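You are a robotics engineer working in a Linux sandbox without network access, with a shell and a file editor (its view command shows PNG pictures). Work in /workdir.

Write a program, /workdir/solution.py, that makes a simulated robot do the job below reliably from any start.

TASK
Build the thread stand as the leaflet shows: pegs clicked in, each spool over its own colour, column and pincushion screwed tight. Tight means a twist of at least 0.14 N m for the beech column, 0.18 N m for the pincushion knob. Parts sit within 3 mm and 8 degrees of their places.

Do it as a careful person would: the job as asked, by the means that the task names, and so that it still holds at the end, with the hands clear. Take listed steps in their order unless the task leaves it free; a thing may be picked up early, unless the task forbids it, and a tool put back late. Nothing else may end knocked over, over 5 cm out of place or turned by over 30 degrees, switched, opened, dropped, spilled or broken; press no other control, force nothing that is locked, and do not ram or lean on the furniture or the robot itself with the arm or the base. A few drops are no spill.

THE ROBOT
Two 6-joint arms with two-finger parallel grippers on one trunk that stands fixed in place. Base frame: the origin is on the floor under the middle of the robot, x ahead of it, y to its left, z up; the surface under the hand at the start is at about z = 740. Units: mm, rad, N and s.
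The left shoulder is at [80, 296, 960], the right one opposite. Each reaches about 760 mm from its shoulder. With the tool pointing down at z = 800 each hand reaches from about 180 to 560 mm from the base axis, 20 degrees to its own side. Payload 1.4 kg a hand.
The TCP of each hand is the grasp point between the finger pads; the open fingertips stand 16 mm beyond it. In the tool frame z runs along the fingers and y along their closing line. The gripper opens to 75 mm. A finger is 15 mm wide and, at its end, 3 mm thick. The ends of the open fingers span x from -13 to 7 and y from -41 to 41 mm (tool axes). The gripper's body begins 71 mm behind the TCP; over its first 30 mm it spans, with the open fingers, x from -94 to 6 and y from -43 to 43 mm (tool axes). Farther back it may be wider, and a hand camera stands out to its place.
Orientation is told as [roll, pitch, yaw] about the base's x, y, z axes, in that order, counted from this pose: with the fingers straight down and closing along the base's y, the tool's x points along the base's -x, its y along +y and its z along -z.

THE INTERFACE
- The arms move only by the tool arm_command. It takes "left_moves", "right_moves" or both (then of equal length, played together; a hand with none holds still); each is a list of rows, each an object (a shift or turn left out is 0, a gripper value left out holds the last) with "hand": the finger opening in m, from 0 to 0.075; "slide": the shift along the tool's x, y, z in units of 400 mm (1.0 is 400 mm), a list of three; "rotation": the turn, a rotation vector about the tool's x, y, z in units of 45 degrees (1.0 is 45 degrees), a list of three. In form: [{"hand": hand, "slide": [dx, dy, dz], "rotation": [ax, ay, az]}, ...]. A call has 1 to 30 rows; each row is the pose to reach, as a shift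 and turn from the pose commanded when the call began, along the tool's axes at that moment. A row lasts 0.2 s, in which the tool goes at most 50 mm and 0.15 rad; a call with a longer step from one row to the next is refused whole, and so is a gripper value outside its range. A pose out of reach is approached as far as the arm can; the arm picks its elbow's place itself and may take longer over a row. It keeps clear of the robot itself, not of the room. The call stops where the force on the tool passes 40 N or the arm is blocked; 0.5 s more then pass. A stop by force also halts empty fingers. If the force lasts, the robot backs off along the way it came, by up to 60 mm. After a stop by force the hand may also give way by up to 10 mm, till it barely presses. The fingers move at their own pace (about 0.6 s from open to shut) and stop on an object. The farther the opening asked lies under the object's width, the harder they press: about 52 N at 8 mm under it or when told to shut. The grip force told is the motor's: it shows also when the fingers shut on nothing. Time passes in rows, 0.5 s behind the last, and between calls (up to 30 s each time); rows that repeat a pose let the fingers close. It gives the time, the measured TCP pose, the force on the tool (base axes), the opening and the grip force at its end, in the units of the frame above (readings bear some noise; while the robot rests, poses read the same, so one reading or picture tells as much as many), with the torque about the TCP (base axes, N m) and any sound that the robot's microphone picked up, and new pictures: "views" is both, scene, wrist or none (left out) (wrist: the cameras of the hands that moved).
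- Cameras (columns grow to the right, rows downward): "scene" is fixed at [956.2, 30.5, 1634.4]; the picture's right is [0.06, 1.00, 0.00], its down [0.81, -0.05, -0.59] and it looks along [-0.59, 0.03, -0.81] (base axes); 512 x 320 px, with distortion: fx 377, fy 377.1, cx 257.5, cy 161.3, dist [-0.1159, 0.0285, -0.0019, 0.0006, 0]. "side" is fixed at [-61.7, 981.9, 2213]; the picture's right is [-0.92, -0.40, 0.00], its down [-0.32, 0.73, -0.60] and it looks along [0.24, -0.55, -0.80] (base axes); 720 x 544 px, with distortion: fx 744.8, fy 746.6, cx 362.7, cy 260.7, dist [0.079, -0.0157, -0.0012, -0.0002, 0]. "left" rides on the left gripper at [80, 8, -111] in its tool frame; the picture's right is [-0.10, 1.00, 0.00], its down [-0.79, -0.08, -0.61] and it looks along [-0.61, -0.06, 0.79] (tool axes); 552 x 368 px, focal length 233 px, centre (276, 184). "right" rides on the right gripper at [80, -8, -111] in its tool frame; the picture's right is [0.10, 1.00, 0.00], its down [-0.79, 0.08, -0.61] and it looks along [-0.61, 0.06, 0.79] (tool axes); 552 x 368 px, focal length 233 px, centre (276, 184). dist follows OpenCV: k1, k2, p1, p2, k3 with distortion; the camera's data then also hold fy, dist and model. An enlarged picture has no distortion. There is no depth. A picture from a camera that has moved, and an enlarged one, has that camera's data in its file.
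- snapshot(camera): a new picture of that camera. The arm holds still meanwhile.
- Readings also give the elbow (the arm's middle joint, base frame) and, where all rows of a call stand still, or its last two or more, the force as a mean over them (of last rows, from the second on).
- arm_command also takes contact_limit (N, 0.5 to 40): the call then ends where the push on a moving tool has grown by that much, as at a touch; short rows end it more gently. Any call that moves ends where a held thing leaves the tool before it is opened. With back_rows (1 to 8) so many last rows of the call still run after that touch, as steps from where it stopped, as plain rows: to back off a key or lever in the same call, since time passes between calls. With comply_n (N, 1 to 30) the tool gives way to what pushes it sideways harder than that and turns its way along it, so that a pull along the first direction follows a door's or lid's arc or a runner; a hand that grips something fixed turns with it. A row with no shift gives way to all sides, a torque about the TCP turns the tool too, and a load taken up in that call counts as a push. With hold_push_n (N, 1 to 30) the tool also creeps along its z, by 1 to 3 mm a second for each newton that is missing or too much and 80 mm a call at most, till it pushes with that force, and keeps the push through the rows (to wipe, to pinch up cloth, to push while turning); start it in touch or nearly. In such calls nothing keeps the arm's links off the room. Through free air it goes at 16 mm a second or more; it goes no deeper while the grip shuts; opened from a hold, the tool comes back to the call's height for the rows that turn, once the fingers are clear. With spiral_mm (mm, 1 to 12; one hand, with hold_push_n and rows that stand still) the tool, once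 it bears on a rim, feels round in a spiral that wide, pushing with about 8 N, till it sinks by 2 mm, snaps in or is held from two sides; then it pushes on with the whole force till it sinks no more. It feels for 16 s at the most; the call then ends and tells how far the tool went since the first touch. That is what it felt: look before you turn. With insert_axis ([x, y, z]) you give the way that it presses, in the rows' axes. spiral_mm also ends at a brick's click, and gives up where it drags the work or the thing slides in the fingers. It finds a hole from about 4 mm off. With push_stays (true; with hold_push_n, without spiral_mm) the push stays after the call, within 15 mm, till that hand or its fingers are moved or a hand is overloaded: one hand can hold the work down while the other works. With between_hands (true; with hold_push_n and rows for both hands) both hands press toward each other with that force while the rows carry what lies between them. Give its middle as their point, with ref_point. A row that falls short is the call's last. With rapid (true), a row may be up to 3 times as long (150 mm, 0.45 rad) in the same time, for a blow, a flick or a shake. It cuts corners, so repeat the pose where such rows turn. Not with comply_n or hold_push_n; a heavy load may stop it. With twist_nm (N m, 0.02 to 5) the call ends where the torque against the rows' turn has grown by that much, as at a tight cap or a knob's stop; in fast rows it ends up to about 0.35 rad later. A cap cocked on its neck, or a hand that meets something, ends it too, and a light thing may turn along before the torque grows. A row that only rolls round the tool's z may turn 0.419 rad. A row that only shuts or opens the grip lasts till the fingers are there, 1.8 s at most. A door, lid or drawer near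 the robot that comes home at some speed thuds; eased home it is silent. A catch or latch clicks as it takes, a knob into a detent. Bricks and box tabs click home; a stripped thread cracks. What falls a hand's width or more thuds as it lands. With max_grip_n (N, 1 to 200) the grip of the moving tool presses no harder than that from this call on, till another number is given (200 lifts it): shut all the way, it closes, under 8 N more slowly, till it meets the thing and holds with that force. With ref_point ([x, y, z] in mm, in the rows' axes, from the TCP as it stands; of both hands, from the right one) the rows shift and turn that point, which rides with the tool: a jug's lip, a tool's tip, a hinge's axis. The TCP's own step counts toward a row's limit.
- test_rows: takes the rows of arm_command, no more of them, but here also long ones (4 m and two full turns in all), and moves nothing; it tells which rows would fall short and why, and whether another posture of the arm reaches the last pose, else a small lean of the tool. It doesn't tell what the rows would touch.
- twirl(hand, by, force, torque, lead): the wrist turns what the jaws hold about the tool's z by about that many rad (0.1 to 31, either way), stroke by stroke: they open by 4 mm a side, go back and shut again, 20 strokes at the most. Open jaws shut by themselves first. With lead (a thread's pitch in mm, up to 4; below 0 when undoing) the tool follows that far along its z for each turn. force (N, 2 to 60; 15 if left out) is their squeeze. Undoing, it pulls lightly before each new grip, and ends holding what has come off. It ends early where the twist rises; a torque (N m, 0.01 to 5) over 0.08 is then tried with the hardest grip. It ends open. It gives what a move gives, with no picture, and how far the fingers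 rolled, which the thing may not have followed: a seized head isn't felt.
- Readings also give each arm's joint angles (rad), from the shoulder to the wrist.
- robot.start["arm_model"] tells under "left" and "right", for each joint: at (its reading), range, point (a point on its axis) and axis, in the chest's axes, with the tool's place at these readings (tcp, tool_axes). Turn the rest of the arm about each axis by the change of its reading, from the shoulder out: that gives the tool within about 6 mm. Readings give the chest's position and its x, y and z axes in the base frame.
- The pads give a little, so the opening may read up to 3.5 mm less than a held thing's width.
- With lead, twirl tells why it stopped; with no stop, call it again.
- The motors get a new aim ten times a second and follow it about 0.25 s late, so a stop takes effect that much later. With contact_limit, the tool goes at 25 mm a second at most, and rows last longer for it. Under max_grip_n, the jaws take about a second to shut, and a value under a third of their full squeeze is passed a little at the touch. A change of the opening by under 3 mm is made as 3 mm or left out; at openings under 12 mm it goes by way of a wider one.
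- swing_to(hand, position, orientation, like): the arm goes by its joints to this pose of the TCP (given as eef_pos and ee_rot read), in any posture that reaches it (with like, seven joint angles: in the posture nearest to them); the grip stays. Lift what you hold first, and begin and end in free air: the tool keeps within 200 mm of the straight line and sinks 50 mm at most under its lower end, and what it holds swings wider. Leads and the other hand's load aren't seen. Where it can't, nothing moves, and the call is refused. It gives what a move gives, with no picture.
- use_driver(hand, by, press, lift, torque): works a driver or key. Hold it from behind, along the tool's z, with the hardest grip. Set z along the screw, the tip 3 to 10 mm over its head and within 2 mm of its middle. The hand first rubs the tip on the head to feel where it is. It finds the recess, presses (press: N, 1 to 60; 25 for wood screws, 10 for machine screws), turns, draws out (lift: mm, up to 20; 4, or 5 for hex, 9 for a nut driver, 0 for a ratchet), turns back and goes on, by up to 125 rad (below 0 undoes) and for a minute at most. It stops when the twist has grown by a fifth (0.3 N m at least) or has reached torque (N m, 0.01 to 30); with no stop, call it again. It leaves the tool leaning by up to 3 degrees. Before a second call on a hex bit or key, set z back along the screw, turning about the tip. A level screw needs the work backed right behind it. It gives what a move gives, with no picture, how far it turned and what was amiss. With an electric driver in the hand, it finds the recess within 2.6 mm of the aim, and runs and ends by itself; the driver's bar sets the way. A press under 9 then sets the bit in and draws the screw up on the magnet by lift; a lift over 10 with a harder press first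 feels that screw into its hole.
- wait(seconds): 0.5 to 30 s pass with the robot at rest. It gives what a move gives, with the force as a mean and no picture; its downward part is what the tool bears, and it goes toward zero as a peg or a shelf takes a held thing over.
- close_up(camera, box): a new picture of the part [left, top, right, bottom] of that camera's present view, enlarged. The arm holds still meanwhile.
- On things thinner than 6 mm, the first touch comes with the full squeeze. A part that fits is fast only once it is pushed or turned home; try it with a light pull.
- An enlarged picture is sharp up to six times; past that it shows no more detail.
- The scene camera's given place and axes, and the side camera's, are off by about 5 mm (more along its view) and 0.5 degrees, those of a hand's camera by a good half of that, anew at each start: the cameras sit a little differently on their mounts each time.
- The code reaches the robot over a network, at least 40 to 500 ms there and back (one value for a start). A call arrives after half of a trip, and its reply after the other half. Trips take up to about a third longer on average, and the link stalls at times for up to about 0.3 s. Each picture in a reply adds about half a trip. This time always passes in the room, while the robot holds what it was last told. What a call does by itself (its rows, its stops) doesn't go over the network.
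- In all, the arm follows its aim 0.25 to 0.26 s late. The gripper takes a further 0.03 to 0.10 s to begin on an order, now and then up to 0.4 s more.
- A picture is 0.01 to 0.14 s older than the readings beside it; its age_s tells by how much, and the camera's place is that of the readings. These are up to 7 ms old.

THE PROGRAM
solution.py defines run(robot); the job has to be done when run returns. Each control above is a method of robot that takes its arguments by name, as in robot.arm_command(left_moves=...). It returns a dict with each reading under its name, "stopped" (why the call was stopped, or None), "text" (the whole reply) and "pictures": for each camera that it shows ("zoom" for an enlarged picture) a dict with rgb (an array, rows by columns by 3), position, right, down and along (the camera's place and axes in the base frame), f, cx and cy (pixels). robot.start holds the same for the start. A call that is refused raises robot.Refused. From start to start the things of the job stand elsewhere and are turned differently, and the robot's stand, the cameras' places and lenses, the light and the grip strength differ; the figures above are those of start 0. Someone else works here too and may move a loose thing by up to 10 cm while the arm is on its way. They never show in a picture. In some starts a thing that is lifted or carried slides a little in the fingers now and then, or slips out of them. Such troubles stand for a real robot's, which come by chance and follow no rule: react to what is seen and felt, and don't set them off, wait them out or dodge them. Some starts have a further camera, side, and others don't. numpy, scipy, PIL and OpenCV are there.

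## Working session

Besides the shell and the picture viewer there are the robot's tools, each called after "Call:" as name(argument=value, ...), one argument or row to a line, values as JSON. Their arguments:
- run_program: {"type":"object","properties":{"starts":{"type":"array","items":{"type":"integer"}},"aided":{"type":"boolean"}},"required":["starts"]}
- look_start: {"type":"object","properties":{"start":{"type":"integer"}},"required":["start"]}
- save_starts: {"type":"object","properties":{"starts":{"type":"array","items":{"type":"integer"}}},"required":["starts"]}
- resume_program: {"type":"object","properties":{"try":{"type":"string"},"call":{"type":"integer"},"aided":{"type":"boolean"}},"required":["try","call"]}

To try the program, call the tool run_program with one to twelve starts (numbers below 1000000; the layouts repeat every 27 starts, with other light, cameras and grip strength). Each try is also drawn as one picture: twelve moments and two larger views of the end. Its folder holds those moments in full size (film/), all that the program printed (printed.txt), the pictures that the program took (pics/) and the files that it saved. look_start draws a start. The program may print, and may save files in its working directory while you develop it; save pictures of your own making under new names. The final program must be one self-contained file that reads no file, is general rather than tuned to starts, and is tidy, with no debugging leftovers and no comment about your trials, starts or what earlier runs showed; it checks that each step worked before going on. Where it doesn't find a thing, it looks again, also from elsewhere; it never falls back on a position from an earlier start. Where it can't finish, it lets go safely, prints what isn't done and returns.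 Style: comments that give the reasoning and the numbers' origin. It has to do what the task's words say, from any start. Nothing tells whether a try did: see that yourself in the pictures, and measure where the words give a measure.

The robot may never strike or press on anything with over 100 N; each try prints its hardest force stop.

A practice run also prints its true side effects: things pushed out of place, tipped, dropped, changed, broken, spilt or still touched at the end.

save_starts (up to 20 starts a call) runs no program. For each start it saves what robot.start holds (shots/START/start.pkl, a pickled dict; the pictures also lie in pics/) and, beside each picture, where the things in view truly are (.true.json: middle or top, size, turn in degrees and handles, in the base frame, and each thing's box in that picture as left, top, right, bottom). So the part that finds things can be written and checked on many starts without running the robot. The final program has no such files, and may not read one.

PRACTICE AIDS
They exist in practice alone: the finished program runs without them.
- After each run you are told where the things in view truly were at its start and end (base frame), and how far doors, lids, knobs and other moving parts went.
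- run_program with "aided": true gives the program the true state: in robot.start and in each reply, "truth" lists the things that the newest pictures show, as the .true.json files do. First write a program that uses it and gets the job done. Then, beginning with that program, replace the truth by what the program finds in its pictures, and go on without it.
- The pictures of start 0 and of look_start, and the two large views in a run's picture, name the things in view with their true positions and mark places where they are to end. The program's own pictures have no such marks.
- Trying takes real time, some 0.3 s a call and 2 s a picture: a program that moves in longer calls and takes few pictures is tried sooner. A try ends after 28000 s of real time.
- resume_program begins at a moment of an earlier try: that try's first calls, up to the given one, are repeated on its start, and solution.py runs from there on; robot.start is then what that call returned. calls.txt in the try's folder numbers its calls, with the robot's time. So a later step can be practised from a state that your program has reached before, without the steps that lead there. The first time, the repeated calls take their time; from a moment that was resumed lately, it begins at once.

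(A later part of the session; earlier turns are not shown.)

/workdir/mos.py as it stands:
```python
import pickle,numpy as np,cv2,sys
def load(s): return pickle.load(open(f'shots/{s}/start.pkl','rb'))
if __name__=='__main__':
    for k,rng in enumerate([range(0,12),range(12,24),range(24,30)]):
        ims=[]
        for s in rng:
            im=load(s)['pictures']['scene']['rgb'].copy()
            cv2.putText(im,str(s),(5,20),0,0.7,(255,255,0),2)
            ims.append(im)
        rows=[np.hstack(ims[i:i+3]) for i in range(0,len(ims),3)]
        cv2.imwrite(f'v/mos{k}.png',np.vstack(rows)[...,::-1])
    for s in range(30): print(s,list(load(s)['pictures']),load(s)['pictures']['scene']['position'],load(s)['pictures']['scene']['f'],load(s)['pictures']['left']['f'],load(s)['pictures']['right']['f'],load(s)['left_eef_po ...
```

View /workdir/v/mos0.png

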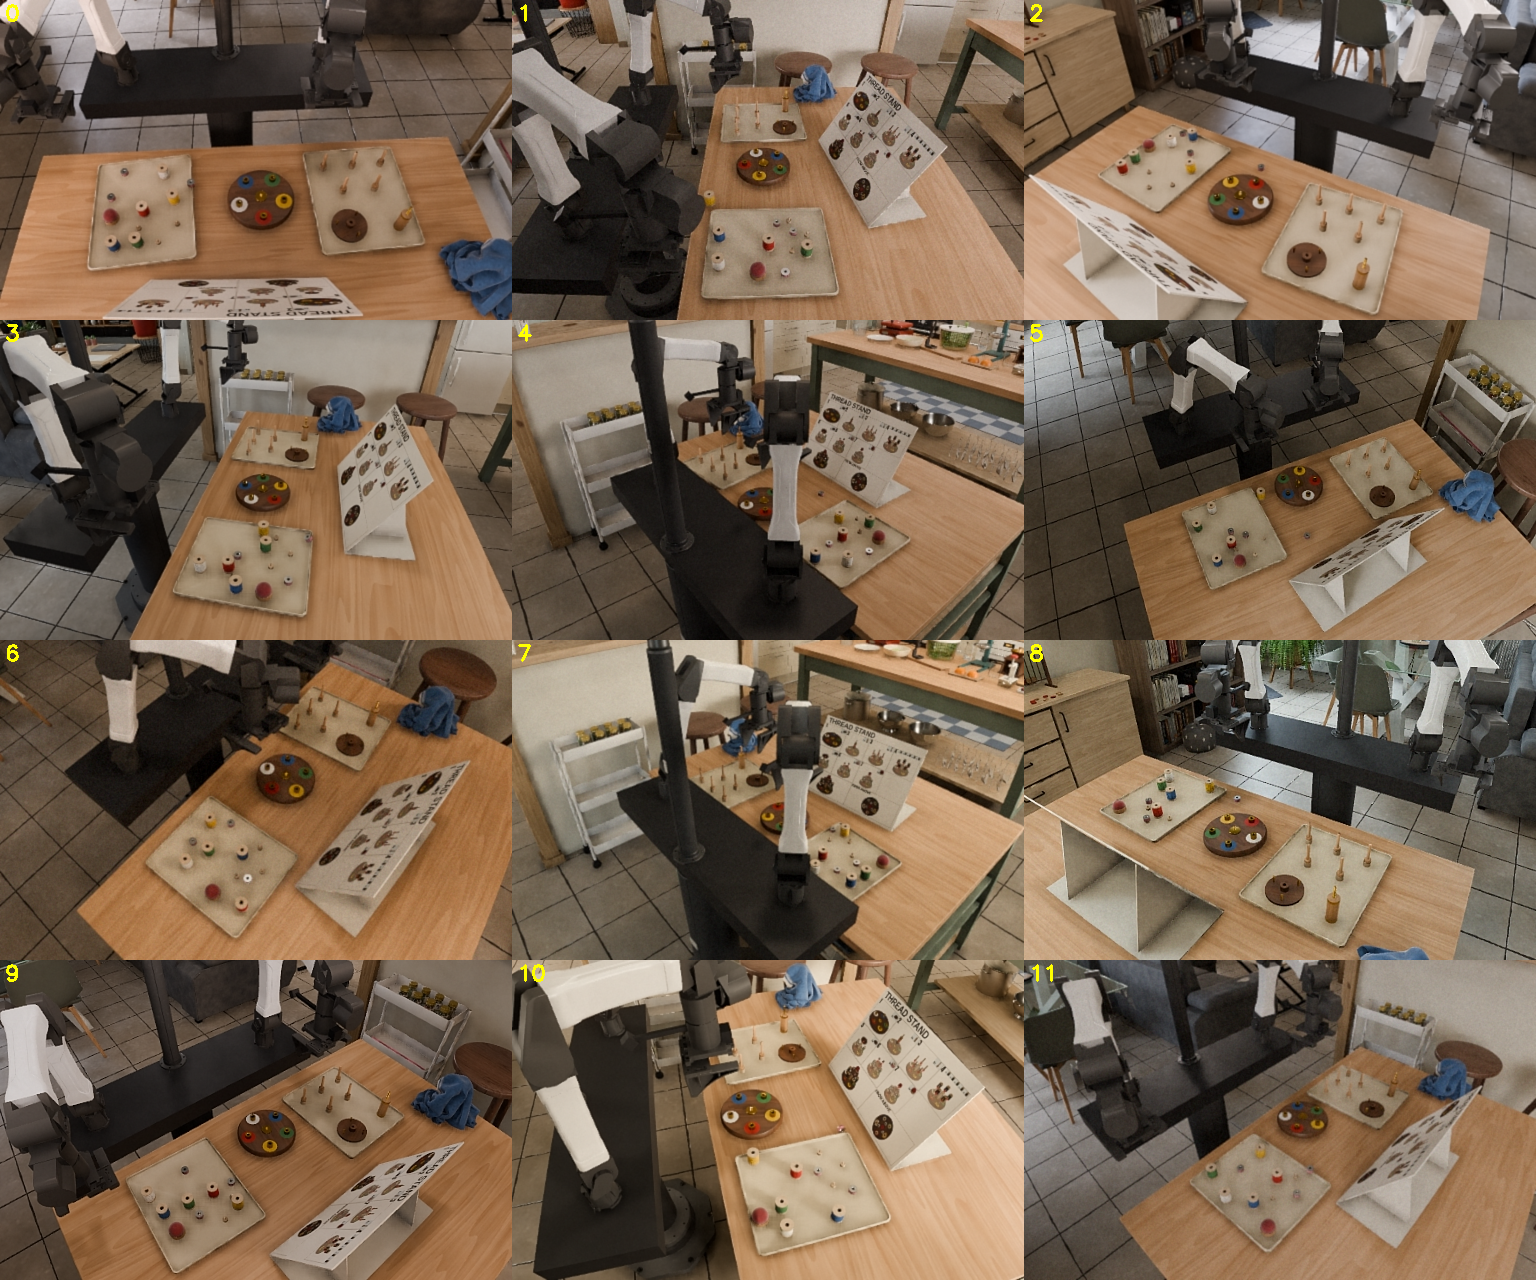

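View /workdir/v/mos1.png

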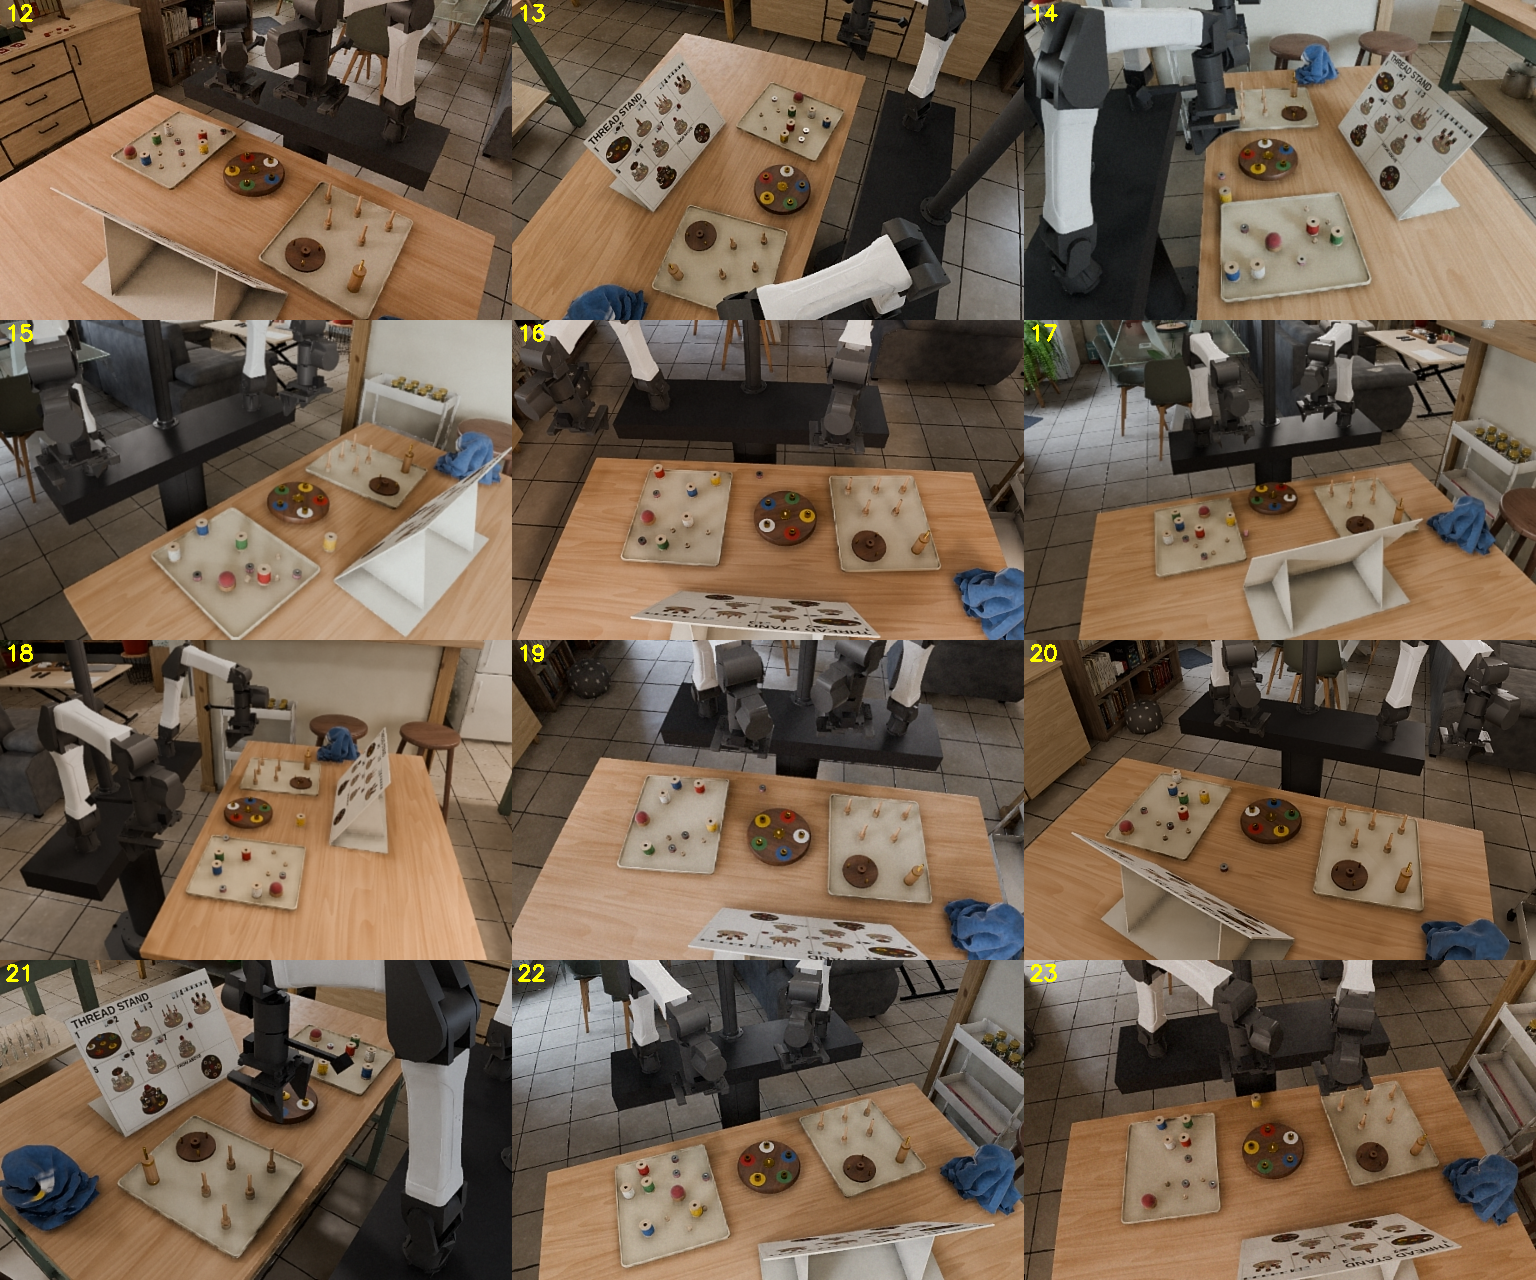

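```bash
cd /workdir; cat > tr.py <<'E'
import json,glob,numpy as np
def truth(s):
    out=[]
    for c in ['scene','side','left','right']:
        try: d=json.load(open(f'shots/{s}/pics/000_{c}.true.json'))
        except FileNotFoundError: continue
        for t in d['things']:
            if not any(t['name']==o['name'] and t['centre']==o['centre'] for o in out): out.append(t)
    return out
if __name__=='__main__':
    names={}
    for s in range(30):
        T=truth(s)
        for t in T: names.setdefault(t['name'],[]).append(t)
        print(s,' | '.join(f"{t['name'].split()[-1][:3]} {t['centre'][0]:.0f},{t['centre'][1]:.0f},{t['centre'][2]:.0f}"+(f" T{t['tilt']}" if t['tilt'] else '') for t in sorted(T,key=lambda t:t['name'])))
    for n,L in names.items():
        c=np.array([t['centre'] for t in L]); print(n,len(L),c.min(0),c.max(0),set(tuple(t['size']) for t in L), set(k for t in L for k in t))
E
python3 tr.py
```

```text
0 col 547,435,796 | she 536,305,757 | spo 465,-230,764 | spo 432,-152,764 | spo 553,-238,764 | spo 560,-296,764 | spo 348,-185,764 | bob 386,-108,758 | bob 416,-326,750 | bob 334,-301,750 | peg 347,435,780 | peg 349,350,780 | peg 352,265,780 | peg 428,397,780 | peg 431,307,780 | bas 443,81,760
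1 col 606,408,796 | she 594,278,757 | spo 510,-274,764 | spo 344,-111,760 | spo 606,-296,764 | spo 382,-245,764 | spo 386,-329,764 | bob 536,-198,750 | bob 579,-229,750 | bob 548,-354,750 | peg 406,408,780 | peg 408,323,780 | peg 410,238,780 | peg 487,370,780 | peg 489,280,780 | bas 505,45,760
2 col 617,383,796 | she 614,252,757 | spo 605,-366,764 | spo 500,-185,764 | spo 551,-368,764 | spo 375,-281,764 | spo 433,-323,764 | bob 385,-11,746 | bob 438,-241,750 | bob 370,-331,750 | peg 417,370,780 | peg 425,285,780 | peg 433,201,780 | peg 501,337,780 | peg 509,248,780 | bas 526,9,760
3 col 607,389,796 | she 587,260,757 | spo 466,-316,764 | spo 531,-177,764 | spo 547,-234,764 | spo 499,-372,764 | spo 395,-329,764 | bob 658,-179,754 T31 | bob 619,-327,750 | bob 479,-272,750 | peg 407,402,780 | peg 404,317,780 | peg 401,232,780 | peg 486,359,780 | peg 482,269,780 | bas 498,3,760
4 col 506,515,796 | she 498,384,757 | spo 401,-178,764 | spo 460,-110,764 | spo 517,-187,764 | spo 274,-192,764 | spo 335,-258,764 | bob 528,41,746 | bob 353,-170,750 | bob 419,-269,750 | peg 306,509,780 | peg 310,424,780 | peg 315,339,780 | peg 388,473,780 | peg 393,383,780 | bas 327,115,760
5 col 610,403,796 | she 596,273,757 | spo 547,-296,764 | spo 405,-127,760 | spo 439,-379,764 | spo 591,-361,764 | spo 390,-310,764 | bob 623,-52,746 | bob 498,-281,750 | bob 532,-240,750 | peg 410,405,780 | peg 411,320,780 | peg 412,235,780 | peg 490,366,780 | peg 491,276,780 | bas 422,17,760
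6 col 493,364,796 | she 485,234,757 | spo 530,-393,764 | spo 315,-264,764 | spo 368,-332,764 | spo 446,-285,764 | spo 345,-394,764 | bob 360,-231,750 | bob 313,-338,750 | bob 498,-329,750 | peg 293,359,780 | peg 297,274,780 | peg 302,189,780 | peg 375,323,780 | peg 379,233,780 | bas 393,-9,760
7 col 475,438,796 | she 456,309,757 | spo 316,-182,764 | spo 458,-153,764 | spo 350,-324,764 | spo 294,-315,764 | spo 253,-208,764 | bob 445,-111,750 | bob 376,-271,750 | bob 308,-251,750 | peg 276,450,780 | peg 273,365,780 | peg 269,280,780 | peg 354,407,780 | peg 351,317,780 | bas 364,42,760
8 col 636,279,796 | she 619,149,757 | spo 565,-337,764 | spo 373,-291,764 | spo 452,-437,764 | spo 476,-368,764 | spo 396,-459,764 | bob 367,-182,746 | bob 606,-342,758 | bob 531,-418,750 | peg 436,286,780 | peg 435,201,780 | peg 434,116,780 | peg 515,245,780 | peg 515,155,780 | bas 518,-75,760
9 col 480,463,796 | she 467,332,757 | spo 389,-133,764 | spo 457,-101,764 | spo 378,-204,764 | spo 364,-271,764 | spo 294,-280,764 | bob 390,-75,750 | bob 278,-159,750 | bob 425,-199,758 | peg 280,464,780 | peg 281,379,780 | peg 283,294,780 | peg 360,425,780 | peg 362,335,780 | bas 311,113,760
10 col 628,300,796 | she 619,169,757 | spo 490,-285,764 | spo 396,-218,764 | spo 429,-366,764 | spo 548,-421,764 | spo 425,-423,764 | bob 656,-182,750 T90 | bob 546,-294,750 | bob 611,-366,750 | peg 428,295,780 | peg 432,211,780 | peg 436,126,780 | peg 510,259,780 | peg 514,169,780 | bas 427,-64,760
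11 col 598,469,796 | she 585,338,757 | spo 537,-135,764 | spo 433,-98,764 | spo 383,-250,764 | spo 545,-239,764 | spo 476,-278,764 | bob 590,-48,758 | bob 615,-140,758 | bob 428,-179,750 | peg 398,471,780 | peg 399,386,780 | peg 400,301,780 | peg 478,432,780 | peg 480,342,780 | bas 429,119,760
12 col 493,389,796 | she 479,259,757 | spo 280,-239,764 | spo 325,-196,764 | spo 380,-353,764 | spo 471,-300,764 | spo 319,-359,764 | bob 209,-212,750 | bob 339,-299,750 | bob 373,-247,750 | peg 293,393,780 | peg 294,308,780 | peg 294,223,780 | peg 373,353,780 | peg 374,263,780 | bas 321,-3,760
13 col 570,386,796 | she 566,255,757 | spo 452,-228,764 | spo 456,-173,764 | spo 469,-294,764 | spo 336,-289,764 | spo 400,-317,764 | bob 399,-191,750 | bob 556,-343,750 | bob 395,-235,750 | peg 371,374,780 | peg 378,289,780 | peg 385,205,780 | peg 454,341,780 | peg 461,251,780 | bas 395,20,760
14 col 579,490,796 | she 560,360,757 | spo 520,-160,764 | spo 314,-29,760 | spo 570,-196,764 | spo 327,-258,764 | spo 381,-257,764 | bob 301,64,746 | bob 358,-135,750 | bob 480,-240,750 | peg 379,501,780 | peg 376,416,780 | peg 374,331,780 | peg 458,458,780 | peg 455,368,780 | bas 441,116,760
15 col 604,491,796 | she 600,360,757 | spo 597,-164,764 | spo 635,29,760 | spo 483,-130,764 | spo 376,-170,764 | spo 399,-272,764 | bob 640,-100,750 | bob 486,-269,750 | bob 551,-165,750 | peg 404,479,780 | peg 411,394,780 | peg 418,310,780 | peg 487,446,780 | peg 495,356,780 | bas 466,104,760
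16 col 498,485,796 | she 490,354,757 | spo 273,-274,764 | spo 291,-93,764 | spo 519,-205,764 | spo 339,-157,764 | spo 443,-150,764 | bob 253,39,746 | bob 348,-267,750 | bob 510,-268,750 | peg 298,479,780 | peg 302,394,780 | peg 307,309,780 | peg 380,443,780 | peg 385,354,780 | bas 410,123,760
17 col 589,278,796 | she 571,148,757 | spo 476,-370,764 | spo 441,-264,764 | spo 373,-439,764 | spo 422,-431,764 | spo 477,-472,764 | bob 507,-225,750 T90 | bob 481,-418,750 | bob 574,-370,750 | peg 390,288,780 | peg 387,203,780 | peg 385,118,780 | peg 469,246,780 | peg 466,156,780 | bas 349,-93,760
18 col 622,490,796 | she 609,360,757 | spo 490,-135,764 | spo 637,81,760 | spo 409,-158,764 | spo 418,-214,764 | spo 552,-277,764 | bob 403,-57,754 T30 | bob 453,-278,750 | bob 614,-191,750 | peg 422,491,780 | peg 423,406,780 | peg 425,321,780 | peg 502,453,780 | peg 504,363,780 | bas 443,106,760
19 col 517,332,796 | she 504,202,757 | spo 299,-284,764 | spo 425,-218,764 | spo 523,-375,764 | spo 294,-361,764 | spo 348,-381,764 | bob 265,-96,746 | bob 507,-313,750 | bob 461,-287,750 | peg 317,333,780 | peg 318,248,780 | peg 320,163,780 | peg 398,295,780 | peg 399,205,780 | bas 427,-26,760
20 col 585,409,796 | she 582,279,757 | spo 523,-229,764 | spo 434,-203,764 | spo 460,-263,764 | spo 435,-316,764 | spo 371,-339,764 | bob 657,-39,746 | bob 537,-362,750 | bob 569,-250,750 | peg 385,396,780 | peg 393,311,780 | peg 401,227,780 | peg 469,363,780 | peg 477,274,780 | bas 457,24,760
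21 col 594,390,796 | she 586,260,757 | spo 469,-321,764 | spo 492,-184,764 | spo 479,-377,764 | spo 378,-241,764 | spo 407,-333,764 | bob 603,-172,750 | bob 538,-324,750 | bob 553,-258,750 | peg 394,384,780 | peg 399,299,780 | peg 403,215,780 | peg 476,349,780 | peg 481,259,780 | bas 510,-3,760
22 col 597,337,796 | she 585,207,757 | spo 398,-381,764 | spo 574,-262,764 | spo 461,-373,764 | spo 591,-390,764 | spo 463,-429,764 | bob 473,-216,750 | bob 381,-289,750 | bob 435,-293,750 | peg 397,337,780 | peg 399,252,780 | peg 402,167,780 | peg 478,299,780 | peg 480,209,780 | bas 494,-36,760
23 col 502,415,796 | she 494,284,757 | spo 349,-245,764 | spo 243,-18,760 | spo 284,-237,764 | spo 275,-317,764 | spo 347,-292,764 | bob 495,-179,750 | bob 479,-253,750 | bob 403,-242,750 | peg 302,409,780 | peg 306,325,780 | peg 311,240,780 | peg 384,374,780 | peg 389,284,780 | bas 419,5,760
24 col 553,387,796 | she 543,256,757 | spo 410,-373,764 | spo 591,-263,764 | spo 447,-221,764 | spo 513,-243,764 | spo 352,-287,764 | bob 422,-172,750 | bob 444,-278,750 | bob 373,-246,750 | peg 353,383,780 | peg 356,298,780 | peg 360,213,780 | peg 434,347,780 | peg 438,257,780 | bas 463,18,760
25 col 629,432,796 | she 619,301,757 | spo 383,-311,764 | spo 427,-153,764 | spo 523,-316,764 | spo 440,-258,764 | spo 389,-257,764 | bob 500,-118,750 | bob 485,-232,750 | bob 565,-240,758 | peg 429,430,780 | peg 432,345,780 | peg 435,260,780 | peg 511,393,780 | peg 514,303,780 | bas 507,52,760
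26 col 588,429,796 | she 572,299,757 | spo 388,-188,764 | spo 320,-184,764 | spo 446,-239,764 | spo 371,-272,764 | spo 536,-191,764 | bob 609,-18,746 | bob 497,-280,750 | bob 428,-184,750 | peg 388,435,780 | peg 387,350,780 | peg 387,265,780 | peg 467,395,780 | peg 467,305,780 | bas 353,58,760
27 col 547,435,796 | she 536,305,757 | spo 465,-230,764 | spo 432,-152,764 | spo 553,-238,764 | spo 560,-296,764 | spo 348,-185,764 | bob 386,-108,758 | bob 416,-326,750 | bob 334,-301,750 | peg 347,435,780 | peg 349,350,780 | peg 352,265,780 | peg 428,397,780 | peg 431,307,780 | bas 443,81,760
28 col 606,409,796 | she 594,278,757 | spo 510,-274,764 | spo 344,-110,760 | spo 606,-296,764 | spo 382,-245,764 | spo 386,-329,764 | bob 536,-198,750 | bob 579,-229,750 | bob 548,-354,750 | peg 406,408,780 | peg 408,323,780 | peg 410,238,780 | peg 487,371,780 | peg 489,281,780 | bas 505,45,760
29 col 617,383,796 | she 614,252,757 | spo 605,-366,764 | spo 500,-185,764 | spo 551,-368,764 | spo 375,-281,764 | spo 433,-323,764 | bob 385,-11,746 | bob 438,-241,750 | bob 370,-331,750 | peg 417,370,780 | peg 425,285,780 | peg 433,201,780 | peg 501,337,780 | peg 509,248,780 | bas 526,9,760
thread stand base 30 [311. -93. 760.] [526. 123. 760.] {(180.0, 180.0, 40.0)} {'tilt', 'size', 'name', 'centre', 'foot_top_z', 'yaw', 'box'}
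cotton spool 150 [ 243. -472.  760.] [637.  81. 764.] {(30.0, 29.0, 40.0)} {'tilt', 'size', 'name', 'centre', 'foot_top_z', 'yaw', 'box'}
bobbin shelf 30 [456. 148. 757.] [619. 384. 757.] {(94.0, 94.0, 26.0)} {'tilt', 'size', 'name', 'centre', 'foot_top_z', 'yaw', 'box'}
pink bobbin 90 [ 209. -418.  746.] [658.  64. 758.] {(21.0, 21.0, 12.0)} {'tilt', 'size', 'name', 'centre', 'foot_top_z', 'yaw', 'box'}
beech column 30 [475. 278. 796.] [636. 515. 796.] {(27.0, 27.0, 104.0)} {'tilt', 'size', 'name', 'centre', 'foot_top_z', 'yaw', 'box'}
spool peg 150 [269. 116. 780.] [515. 509. 780.] {(18.0, 18.0, 67.0)} {'tilt', 'size', 'name', 'centre', 'foot_top_z', 'yaw', 'box'}
```

```bash
cd /workdir; cat > solution.py <<'E'
import numpy as np, cv2
def run(robot):
    print([a for a in dir(robot) if not a.startswith('_')])
    print(robot.start.get('truth'))
    for i,(cam,box) in enumerate([('scene',[60,5,240,185]),('scene',[60,20,150,110]),('scene',[140,5,240,95]),('scene',[75,85,165,175]),('scene',[150,65,245,160]),('scene',[110,160,310,300]),('scene',[290,55,400,130]),('scene',[235,110,320,170])]):
        r=robot.close_up(camera=cam,box=box)
        p=r['pictures']['zoom']
        print(i,p['rgb'].shape,{k:v for k,v in p.items() if k!='rgb'},r['clock'] if 'clock' in r else None)
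        print(r['text'])
E
```

```text
(no output)
```

Call:
run_program(
  starts=[21],
  aided=true,
)

```text
start 21: the program ran to its end; ended at 4 s after 8 calls; force stops 0; side effects: none; picture: runs/003_start21/film.png
truly, at the start (base frame, mm): thread stand base middle [510.0, -3.0, 760.0], turned -13.0 degrees; cotton spool middle [469.0, -321.0, 764.0], turned -149.0 degrees; cotton spool middle [492.0, -184.0, 764.0], turned -110.0 degrees; cotton spool middle [479.0, -377.0, 764.0], turned 85.0 degrees; cotton spool middle [378.0, -241.0, 764.0], turned 136.0 degrees; cotton spool middle [407.0, -333.0, 764.0], turned 10.0 degrees; bobbin shelf middle [586.0, 260.0, 757.0], turned -67.0 degrees; pink bobbin middle [603.0, -172.0, 750.0], turned 75.0 degrees; pink bobbin middle [538.0, -324.0, 750.0], turned -1.0 degrees; pink bobbin middle [553.0, -258.0, 750.0], turned 76.0 degrees; beech column middle [594.0, 390.0, 796.0], turned -87.0 degrees; spool peg middle [394.0, 384.0, 780.0], turned -87.0 degrees; spool peg middle [399.0, 299.0, 780.0], turned -87.0 degrees; spool peg middle [403.0, 215.0, 780.0], turned -87.0 degrees; spool peg middle [476.0, 349.0, 780.0], turned -87.0 degrees; spool peg middle [481.0, 259.0, 780.0], turned -87.0 degrees
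truly, at the end (base frame, mm): thread stand base middle [510.0, -3.0, 760.0], turned -13.0 degrees; cotton spool middle [469.0, -321.0, 764.0], turned -149.0 degrees; cotton spool middle [492.0, -184.0, 764.0], turned -110.0 degrees; cotton spool middle [479.0, -377.0, 764.0], turned 85.0 degrees; cotton spool middle [378.0, -241.0, 764.0], turned 136.0 degrees; cotton spool middle [407.0, -333.0, 764.0], turned 10.0 degrees; bobbin shelf middle [586.0, 260.0, 757.0], turned -67.0 degrees; pink bobbin middle [603.0, -172.0, 750.0], turned 75.0 degrees; pink bobbin middle [538.0, -324.0, 750.0], turned -1.0 degrees; pink bobbin middle [553.0, -258.0, 750.0], turned 76.0 degrees; beech column middle [594.0, 390.0, 796.0], turned -87.0 degrees; spool peg middle [394.0, 384.0, 780.0], turned -87.0 degrees; spool peg middle [399.0, 299.0, 780.0], turned -87.0 degrees; spool peg middle [403.0, 215.0, 780.0], turned -87.0 degrees; spool peg middle [476.0, 349.0, 780.0], turned -87.0 degrees; spool peg middle [481.0, 259.0, 780.0], turned -87.0 degrees
], 'size': [18.0, 18.0, 67.0], 'yaw': -87.0, 'tilt': 0, 'foot_top_z': [747.0, 814.0]}]
0 (320, 512, 3) {'position': array([  99.4,  686.4, 1392.6]), 'right': array([-0.8106, -0.5856,  0.    ]), 'down': array([-0.3919,  0.5426, -0.743 ]), 'along': array([ 0.4351, -0.6023, -0.6693]), 'f': 659.1, 'cx': 447.0, 'cy': 278.0, 'age_s': 0.113} None
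1.70 times; it has an f, cx and cy of its own
1 (320, 512, 3) {'position': array([  99.4,  686.4, 1392.6]), 'right': array([-0.8106, -0.5856,  0.    ]), 'down': array([-0.3919,  0.5426, -0.743 ]), 'along': array([ 0.4351, -0.6023, -0.6693]), 'f': 1297.3, 'cx': 783.5, 'cy': 493.3, 'age_s': 0.082} None
3.35 times; it has an f, cx and cy of its own
2 (320, 512, 3) {'position': array([  99.4,  686.4, 1392.6]), 'right': array([-0.8106, -0.5856,  0.    ]), 'down': array([-0.3919,  0.5426, -0.743 ]), 'along': array([ 0.4351, -0.6023, -0.6693]), 'f': 1318.8, 'cx': 491.5, 'cy': 546.1, 'age_s': 0.077} None
3.40 times; it has an f, cx and cy of its own
3 (320, 512, 3) {'position': array([  99.4,  686.4, 1392.6]), 'right': array([-0.8106, -0.5856,  0.    ]), 'down': array([-0.3919,  0.5426, -0.743 ]), 'along': array([ 0.4351, -0.6023, -0.6693]), 'f': 1338.6, 'cx': 741.6, 'cy': 270.8, 'age_s': 0.082} None
3.45 times; it has an f, cx and cy of its own
4 (320, 512, 3) {'position': array([  99.4,  686.4, 1392.6]), 'right': array([-0.8106, -0.5856,  0.    ]), 'down': array([-0.3919,  0.5426, -0.743 ]), 'along': array([ 0.4351, -0.6023, -0.6693]), 'f': 1285.6, 'cx': 457.7, 'cy': 323.9, 'age_s': 0.096} None
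3.32 times; it has an f, cx and cy of its own
5 (320, 512, 3) {'position': array([  99.4,  686.4, 1392.6]), 'right': array([-0.8106, -0.5856,  0.    ]), 'down': array([-0.3919,  0.5426, -0.743 ]), 'along': array([ 0.4351, -0.6023, -0.6693]), 'f': 855.5, 'cx': 365.3, 'cy': 2.8, 'age_s': 0.101} None
2.21 times; it has an f, cx and cy of its own
6 (320, 512, 3) {'position': array([  99.4,  686.4, 1392.6]), 'right': array([-0.8106, -0.5856,  0.    ]), 'down': array([-0.3919,  0.5426, -0.743 ]), 'along': array([ 0.4351, -0.6023, -0.6693]), 'f': 1606.2, 'cx': -113.5, 'cy': 449.7, 'age_s': 0.083} None
4.14 times; it has an f, cx and cy of its own
7 (320, 512, 3) {'position': array([  99.4,  686.4, 1392.6]), 'right': array([-0.8106, -0.5856,  0.    ]), 'down': array([-0.3919,  0.5426, -0.743 ]), 'along': array([ 0.4351, -0.6023, -0.6693]), 'f': 2059.9, 'cx': 149.2, 'cy': 273.3, 'age_s': 0.088} None
5.31 times; it has an f, cx and cy of its own
```

```bash
cd /workdir; ls -R runs/003_start21; cat runs/003_start21/printed.txt | head -c 1500; cat runs/003_start21/calls.txt; python3 -c "
import cv2,glob,numpy as np
f=sorted(glob.glob('runs/003_start21/pics/*zoom*.png'))
ims=[cv2.imread(x) for x in f]
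cv2.imwrite('v/a.png',np.vstack([np.hstack(ims[1:3]),np.hstack(ims[3:5])]))
cv2.imwrite('v/b.png',np.vstack([np.hstack([ims[0],ims[5]]),np.hstack(ims[6:8])]))
"
```

```text
runs/003_start21:
calls.txt
film
film.png
pics
printed.txt
solution.py

runs/003_start21/film:
00_0s.png
01_0s.png
02_0s.png
03_0s.png
04_0s.png
05_0s.png
06_4s.png
07_4s.png
08_4s.png
09_4s.png
10_4s.png
11_4s.png

runs/003_start21/pics:
000_left.json
000_left.png
000_right.json
000_right.png
000_scene.json
000_scene.png
000_side.json
000_side.png
001_zoom.json
001_zoom.png
002_zoom.json
002_zoom.png
003_zoom.json
003_zoom.png
004_zoom.json
004_zoom.png
005_zoom.json
005_zoom.png
006_zoom.json
006_zoom.png
007_zoom.json
007_zoom.png
008_zoom.json
008_zoom.png
['Refused', 'start']
[{'name': 'thread stand base', 'centre': [510.0, -3.0, 760.0], 'size': [180.0, 180.0, 40.0], 'yaw': -13.0, 'tilt': 0, 'foot_top_z': [740.0, 780.0]}, {'name': 'cotton spool', 'centre': [469.0, -321.0, 764.0], 'size': [30.0, 29.0, 40.0], 'yaw': -149.0, 'tilt': 0, 'foot_top_z': [744.0, 784.0]}, {'name': 'cotton spool', 'centre': [492.0, -184.0, 764.0], 'size': [30.0, 29.0, 40.0], 'yaw': -110.0, 'tilt': 0, 'foot_top_z': [744.0, 784.0]}, {'name': 'cotton spool', 'centre': [479.0, -377.0, 764.0], 'size': [30.0, 29.0, 40.0], 'yaw': 85.0, 'tilt': 0, 'foot_top_z': [744.0, 784.0]}, {'name': 'cotton spool', 'centre': [378.0, -241.0, 764.0], 'size': [30.0, 29.0, 40.0], 'yaw': 136.0, 'tilt': 0, 'foot_top_z': [744.0, 784.0]}, {'name': 'cotton spool', 'centre': [407.0, -333.0, 764.0], 'size': [30.0, 29.0, 40.0], 'yaw': 10.0, 'tilt': 0, 'foot_top_z': [744.0, 784.0]}, {'name': 'bobbin shelf', 'centre': [586.0, 260.0, 757.0], 'size': [94.0, 94.0, 26.0], 'yaw': -67.0, 'tilt': 0, 'foot_top_z': [744.0, 770.0]}, {'name': 'pink bobbin', 'centre':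 [603.0, -172.0, 750.0], 'size': [21.0, 21.0, 12.0], 'yaw': 75.0, 'tilt': 0, 'foot_top_z': [744.0, 756.0]}, {'name': 'pink bobbin', 'centre': [538.0, -324.0, 750.0], 'size': [21.0, 21.0, 12.0], 'yaw': -1.0, 'tilt': 0, 'foot_top_z': [744.0, 756.0]}, {'name': 'pink bobbin', 'centre': [553.0, -258.0, 750.0], 'size': [21.0, 21.0, 12.0], 'yaw': 76.0, 'tilt': 0, 'foot_top_z': [744.0, 756.0]}, {'name': 'beech column', 'centre': [594.0, 390.0, 1 0.2 s close_up
2 0.7 s close_up
3 1.2 s close_up
4 1.6 s close_up
5 2.1 s close_up
6 2.6 s close_up
7 3.2 s close_up
8 3.6 s close_up
```

View /workdir/v/a.png

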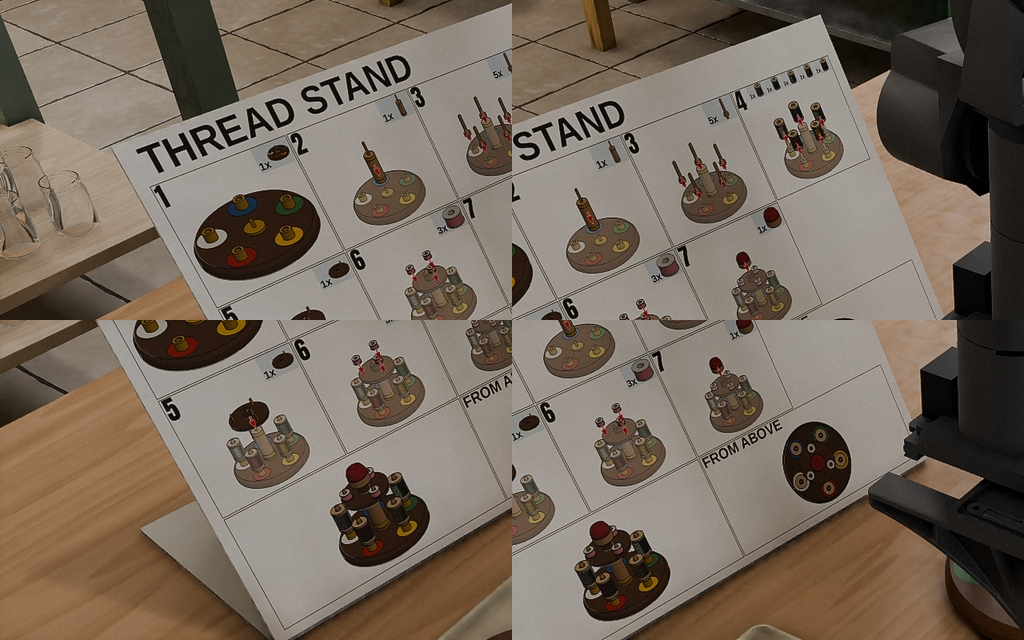

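View /workdir/v/b.png

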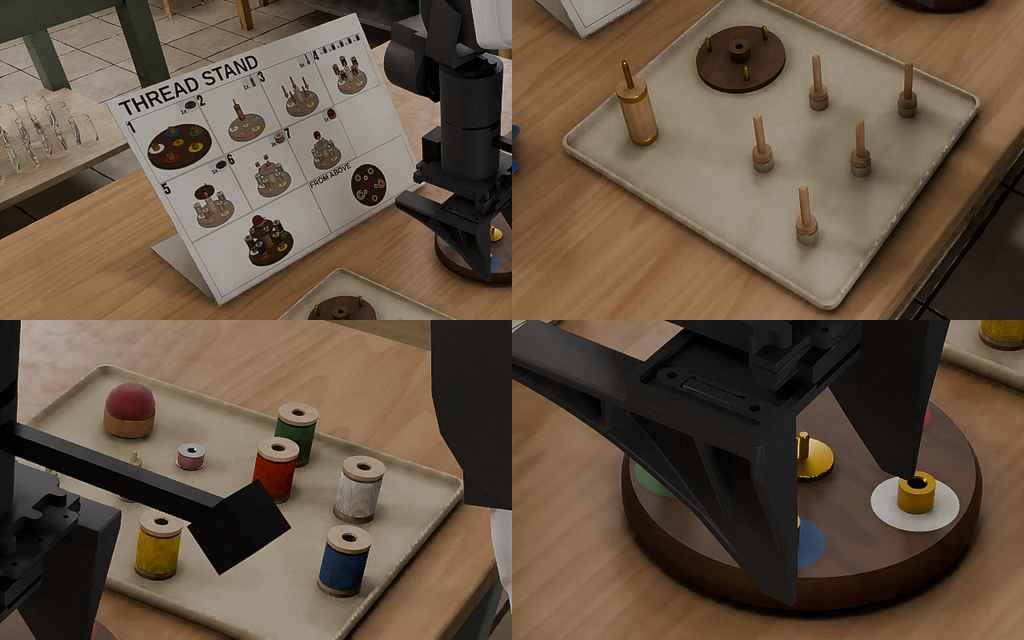

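```bash
mkdir -p /workdir/src; cd /workdir
cat > src/exp_lib.py <<'E'
import numpy as np, cv2, pickle, time
from scipy.spatial.transform import Rotation as Rot
R0=np.diag([-1.,1.,-1.])
def rpy2R(a): return Rot.from_euler('xyz',a).as_matrix()@R0
def R2rpy(R): return Rot.from_matrix(R@R0).as_euler('xyz')
def rv(v): return Rot.from_rotvec(v).as_matrix()
def logR(R): return Rot.from_matrix(R).as_rotvec()
class Kin:
    def __init__(s,m,chest):
        s.at=np.array(m['at']); s.rng=np.array(m['range']); s.pt=np.array(m['point'])+chest; s.ax=np.array(m['axis'])
        s.tcp=np.array(m['tcp'])+chest; u,_,vt=np.linalg.svd(np.array(m['tool_axes']).T); s.R=u@vt
    def fk(s,q):
        R=np.eye(3); t=np.zeros(3)
        for i in range(7):
            if i==2: continue
            Ri=rv(s.ax[i]/np.linalg.norm(s.ax[i])*(q[i]-s.at[i])); t=t+R@(s.pt[i]-Ri@s.pt[i]); R=R@Ri
        return R@s.tcp+t,R@s.R
class Arm:
    def __init__(s,robot,h):
        s.robot=robot; s.h=h; s.read(robot.start); s.kin=Kin(robot.start['arm_model'][h],np.array(robot.start['chest position']))
        s.cp,s.cR=s.p.copy(),s.R.copy()
    def read(s,r):
        h=s.h; s.r=r
        s.p=np.array(r[h+'_eef_pos']); s.R=rpy2R(r[h+'_ee_rot']); s.q=np.array(r[h+'_joint angles']); s.F=np.array(r[h+'_force']); s.M=np.array(r[h+'_moment']); s.w=r[h+'_width']
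    def show(s,tag=''):
        fp,fR=s.kin.fk(s.q)
        print(tag,'t',s.r['clock'],'p',s.p,'p-cmd',(s.p-s.cp).round(1),'rot-cmd',np.degrees(logR(s.R@s.cR.T)).round(1),'fk-p',(fp-s.p).round(1),'F',s.F,'M',s.M,'w',s.w,'q',s.q,s.r['stopped'])
    def swing(s,p,rpy):
        r=s.robot.swing_to(hand=s.h,position=[float(x) for x in p],orientation=[float(x) for x in rpy]); s.read(r); s.cp=np.array(p,float); s.cR=rpy2R(rpy); return r
    def move(s,p=None,R=None,hand=None,step=30,hold=0,**kw):
        p=s.cp if p is None else np.array(p,float); R=s.cR if R is None else R
        d=s.cR.T@(p-s.cp); w=logR(s.cR.T@R)
        n=int(max(1,np.ceil(np.linalg.norm(d)/step),np.ceil(np.linalg.norm(w)/0.12)))
        rows=[]
        for i in list(range(1,n+1))+[n]*hold:
            row={'slide':(d*i/n/400).tolist(),'rotation':(w*i/n/(np.pi/4)).tolist()}
            if hand is not None: row['hand']=hand/1000
            rows.append(row)
        r=s.robot.arm_command(**{s.h+'_moves':rows},**kw); s.read(r); s.cp=p.copy(); s.cR=R.copy(); return r
    def by(s,d,**kw): return s.move(s.cp+np.array(d,float),**kw)
def proj(pic,P):
    d=np.atleast_2d(P)-pic['position']; z=d@pic['along']
    return np.c_[pic['cx']+pic['f']*(d@pic['right'])/z,pic['cy']+pic['f']*(d@pic['down'])/z]
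E
cat > src/e1.py <<'E'
def run(robot):
    L=Arm(robot,'left'); Rr=Arm(robot,'right')
    L.show('start')
    def look(A,P,half):
        pic=robot.snapshot(camera=A.h)['pictures'][A.h]
        u=proj(pic,P)[0]; print('uv',u)
        robot.close_up(camera=A.h,box=[int(max(0,u[0]-half*1.5)),int(max(0,u[1]-half)),int(min(552,u[0]+half*1.5)),int(min(368,u[1]+half))])
    r=L.swing([330,113,880],[0,0,-0.6]); L.show('swing'); print(r['text'])
    look(L,[311,113,770],100)
    r=L.move([330,113,820]); L.show('down'); print(r['text'])
    look(L,[311,113,770],60)
    for d in [(1,0,0),(1,0,0),(1,0,0),(2,0,0),(-1,0,0),(-1,0,0),(-2,0,0),(-4,0,0),(0,1,0),(0,1,0),(0,2,0),(0,-1,0),(0,-1,0),(0,-2,0),(0,-4,0),(0,0,1),(0,0,1),(0,0,2),(0,0,4),(0,0,-1),(0,0,-1),(0,0,-2),(0,0,-4)]:
        L.by(d); L.show(str(d))
    L.by((0,0,70)); L.show()
    L.move([360,335,880],rpy2R([0,0,0])); L.show()
    L.move([360,335,845]); L.show()
    look(L,[362,335,780],50)
    L.move([450,332,830]); L.show()
    look(L,[467,332,757],70)
    L.by((0,0,60))
    L.move([470,463,885],rpy2R([0,0,0.3])); L.show()
    look(L,[480,463,796],70)
    r=Rr.swing([380,-240,860],[0,0,0]); Rr.show('swing')
    look(Rr,[380,-240,760],130)
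    for t in [0.0,0.3]:
        rows=[{'slide':[-i*0.05,0,0]} for i in range(1,16)]
        print(robot.test_rows(right_moves=rows)['text']); break
E
cat src/exp_lib.py src/e1.py > solution.py
```

```text
(no output)
```

Call:
run_program(
  starts=[9],
  aided=true,
)

```text
start 9: the program ran to its end; ended at 35 s after 45 calls; force stops 0; side effects: none; picture: runs/004_start9/film.png
truly, at the start (base frame, mm): thread stand base middle [311.0, 113.0, 760.0], turned -12.0 degrees; cotton spool middle [389.0, -133.0, 764.0], turned 62.0 degrees; cotton spool middle [457.0, -101.0, 764.0], turned 107.0 degrees; cotton spool middle [378.0, -204.0, 764.0], turned -17.0 degrees; cotton spool middle [364.0, -271.0, 764.0], turned -164.0 degrees; cotton spool middle [294.0, -280.0, 764.0], turned 18.0 degrees; bobbin shelf middle [467.0, 332.0, 757.0], turned -69.0 degrees; pink bobbin middle [390.0, -75.0, 750.0], turned -62.0 degrees; pink bobbin middle [278.0, -159.0, 750.0], turned 63.0 degrees; pink bobbin middle [425.0, -199.0, 758.0], turned -93.0 degrees; beech column middle [480.0, 463.0, 796.0], turned -89.0 degrees; spool peg middle [280.0, 464.0, 780.0], turned -89.0 degrees; spool peg middle [281.0, 379.0, 780.0], turned -89.0 degrees; spool peg middle [283.0, 294.0, 780.0], turned -89.0 degrees; spool peg middle [360.0, 425.0, 780.0], turned -89.0 degrees; spool peg middle [362.0, 335.0, 780.0], turned -89.0 degrees
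truly, at the end (base frame, mm): thread stand base middle [359.0, 53.0, 760.0], turned -11.0 degrees; cotton spool middle [389.0, -133.0, 764.0], turned 62.0 degrees; cotton spool middle [457.0, -101.0, 764.0], turned 107.0 degrees; cotton spool middle [378.0, -204.0, 764.0], turned -17.0 degrees; cotton spool middle [364.0, -271.0, 764.0], turned -164.0 degrees; cotton spool middle [294.0, -280.0, 764.0], turned 18.0 degrees; bobbin shelf middle [467.0, 332.0, 757.0], turned -69.0 degrees; pink bobbin middle [390.0, -75.0, 750.0], turned -62.0 degrees; pink bobbin middle [278.0, -159.0, 750.0], turned 63.0 degrees; pink bobbin middle [425.0, -199.0, 758.0], turned -93.0 degrees; beech column middle [480.0, 463.0, 796.0], turned -89.0 degrees; spool peg middle [280.0, 464.0, 780.0], turned -89.0 degrees; spool peg middle [281.0, 379.0, 780.0], turned -89.0 degrees; spool peg middle [283.0, 294.0, 780.0], turned -89.0 degrees; spool peg middle [360.0, 425.0, 780.0], turned -89.0 degrees; spool peg middle [362.0, 335.0, 780.0], turned -89.0 degrees
-6.6] rot-cmd [0.8 0.7 0.2] fk-p [-0.1 -0.   0.3] F [-2.4  1.8 -3.6] M [ 0.   -0.09  0.  ] w 75.1 q [0.614 0.522 0.    1.82  0.817 1.574 0.017] None
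(0, 0, -1) t 20.6 p [324.5 113.3 822.6] p-cmd [-2.5  4.3 -4.4] rot-cmd [0.5 0.3 0.2] fk-p [-0.1  0.2  0.3] F [-3.6  3.6 -2.3] M [-0.02 -0.09 -0.02] w 75.1 q [0.614 0.522 0.    1.813 0.817 1.574 0.017] None
(0, 0, -1) t 21.4 p [324.6 113.3 822.5] p-cmd [-2.4  4.3 -3.5] rot-cmd [0.5 0.3 0.2] fk-p [-0.2  0.2  0.4] F [-4.  2. -1.] M [ 0.02 -0.05 -0.02] w 75.1 q [0.614 0.522 0.    1.813 0.817 1.574 0.017] None
(0, 0, -2) t 22.3 p [324.9 113.4 822.4] p-cmd [-2.1  4.4 -1.6] rot-cmd [0.4 0.2 0.2] fk-p [-0.2  0.3 -0.2] F [-3.7  2.7 -1. ] M [-0.01 -0.04  0.  ] w 75.1 q [0.613 0.524 0.    1.813 0.815 1.574 0.016] None
(0, 0, -4) t 23.2 p [325.2 113.  822. ] p-cmd [-1.8  4.   2. ] rot-cmd [0.4 0.2 0.2] fk-p [-0.1 -0.1  0.1] F [-3.4  3.2  1. ] M [ 0.04  0.05 -0.03] w 75.1 q [0.614 0.524 0.    1.813 0.812 1.574 0.017] None
 t 24.4 p [332.7 108.6 875.7] p-cmd [  5.7  -0.4 -14.3] rot-cmd [ 0.  -0.2  0.2] fk-p [0.2 0.2 0.1] F [ 0.9  0.9 -5.1] M [-0.06 -0.17 -0.01] w 75.1 q [0.611 0.461 0.    1.674 1.004 1.574 0.014] None
 t 26.7 p [351.6 337.5 882.1] p-cmd [-8.4  2.5  2.1] rot-cmd [0.8 1.3 0.8] fk-p [0.1 0.1 0.3] F [-7.6 -1.7 -0.8] M [0.05 0.13 0.15] w 75.1 q [-0.105  0.333  0.     1.834  0.995  1.587 -0.091] None
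 t 27.8 p [357.  338.1 854.8] p-cmd [-3.   3.1  9.8] rot-cmd [0.9 0.5 0.5] fk-p [0.2 0.3 0.4] F [ 0.9 -0.8  4.4] M [0.09 0.14 0.1 ] w 75.1 q [-0.105  0.38   0.     1.883  0.885  1.587 -0.096] None
uv [271.01181282 126.02051948]
 t 29.8 p [452.9 340.4 836.6] p-cmd [2.9 8.4 6.6] rot-cmd [ 1.1 -2.3 -0.4] fk-p [-0.2  0.3 -0.4] F [-10.4  -0.1  -1.3] M [ 0.12 -0.12 -0.09] w 75.1 q [-0.086  0.702  0.     1.447  0.951  1.587 -0.093] None
uv [267.72804547 136.83197123]
 t 33.0 p [474.8 467.9 891.2] p-cmd [4.8 4.9 6.2] rot-cmd [ 1.9 -2.1 -1.1] fk-p [-0.2  0.2 -0.3] F [-13.7  -4.8  -3.5] M [ 0.12 -0.12 -0.1 ] w 75.1 q [-0.37   0.911  0.     0.857  1.33   1.588 -0.089] None
uv [267.76553254 116.89707846]
swing t 34.6 p [ 366.9 -241.4  861. ] p-cmd [-13.1  -1.4   1. ] rot-cmd [-0.2  2.3  3.2] fk-p [-0.7  0.2  0.1] F [-7.8 -0.3 -0.8] M [-0.03  0.14  0.11] w 75.1 q [0.171 0.443 0.    1.772 0.967 1.567 0.115] None
uv [274.1484863 124.5841753]
right hand would fall short: row 8, 9, 10, 11, 12, 13, 14, 15 (row 8: joint 4 at its end (1 is at the shoulder); short by 11.0 mm and 0.0 rad; no clear posture reaches the last pose from here)
```

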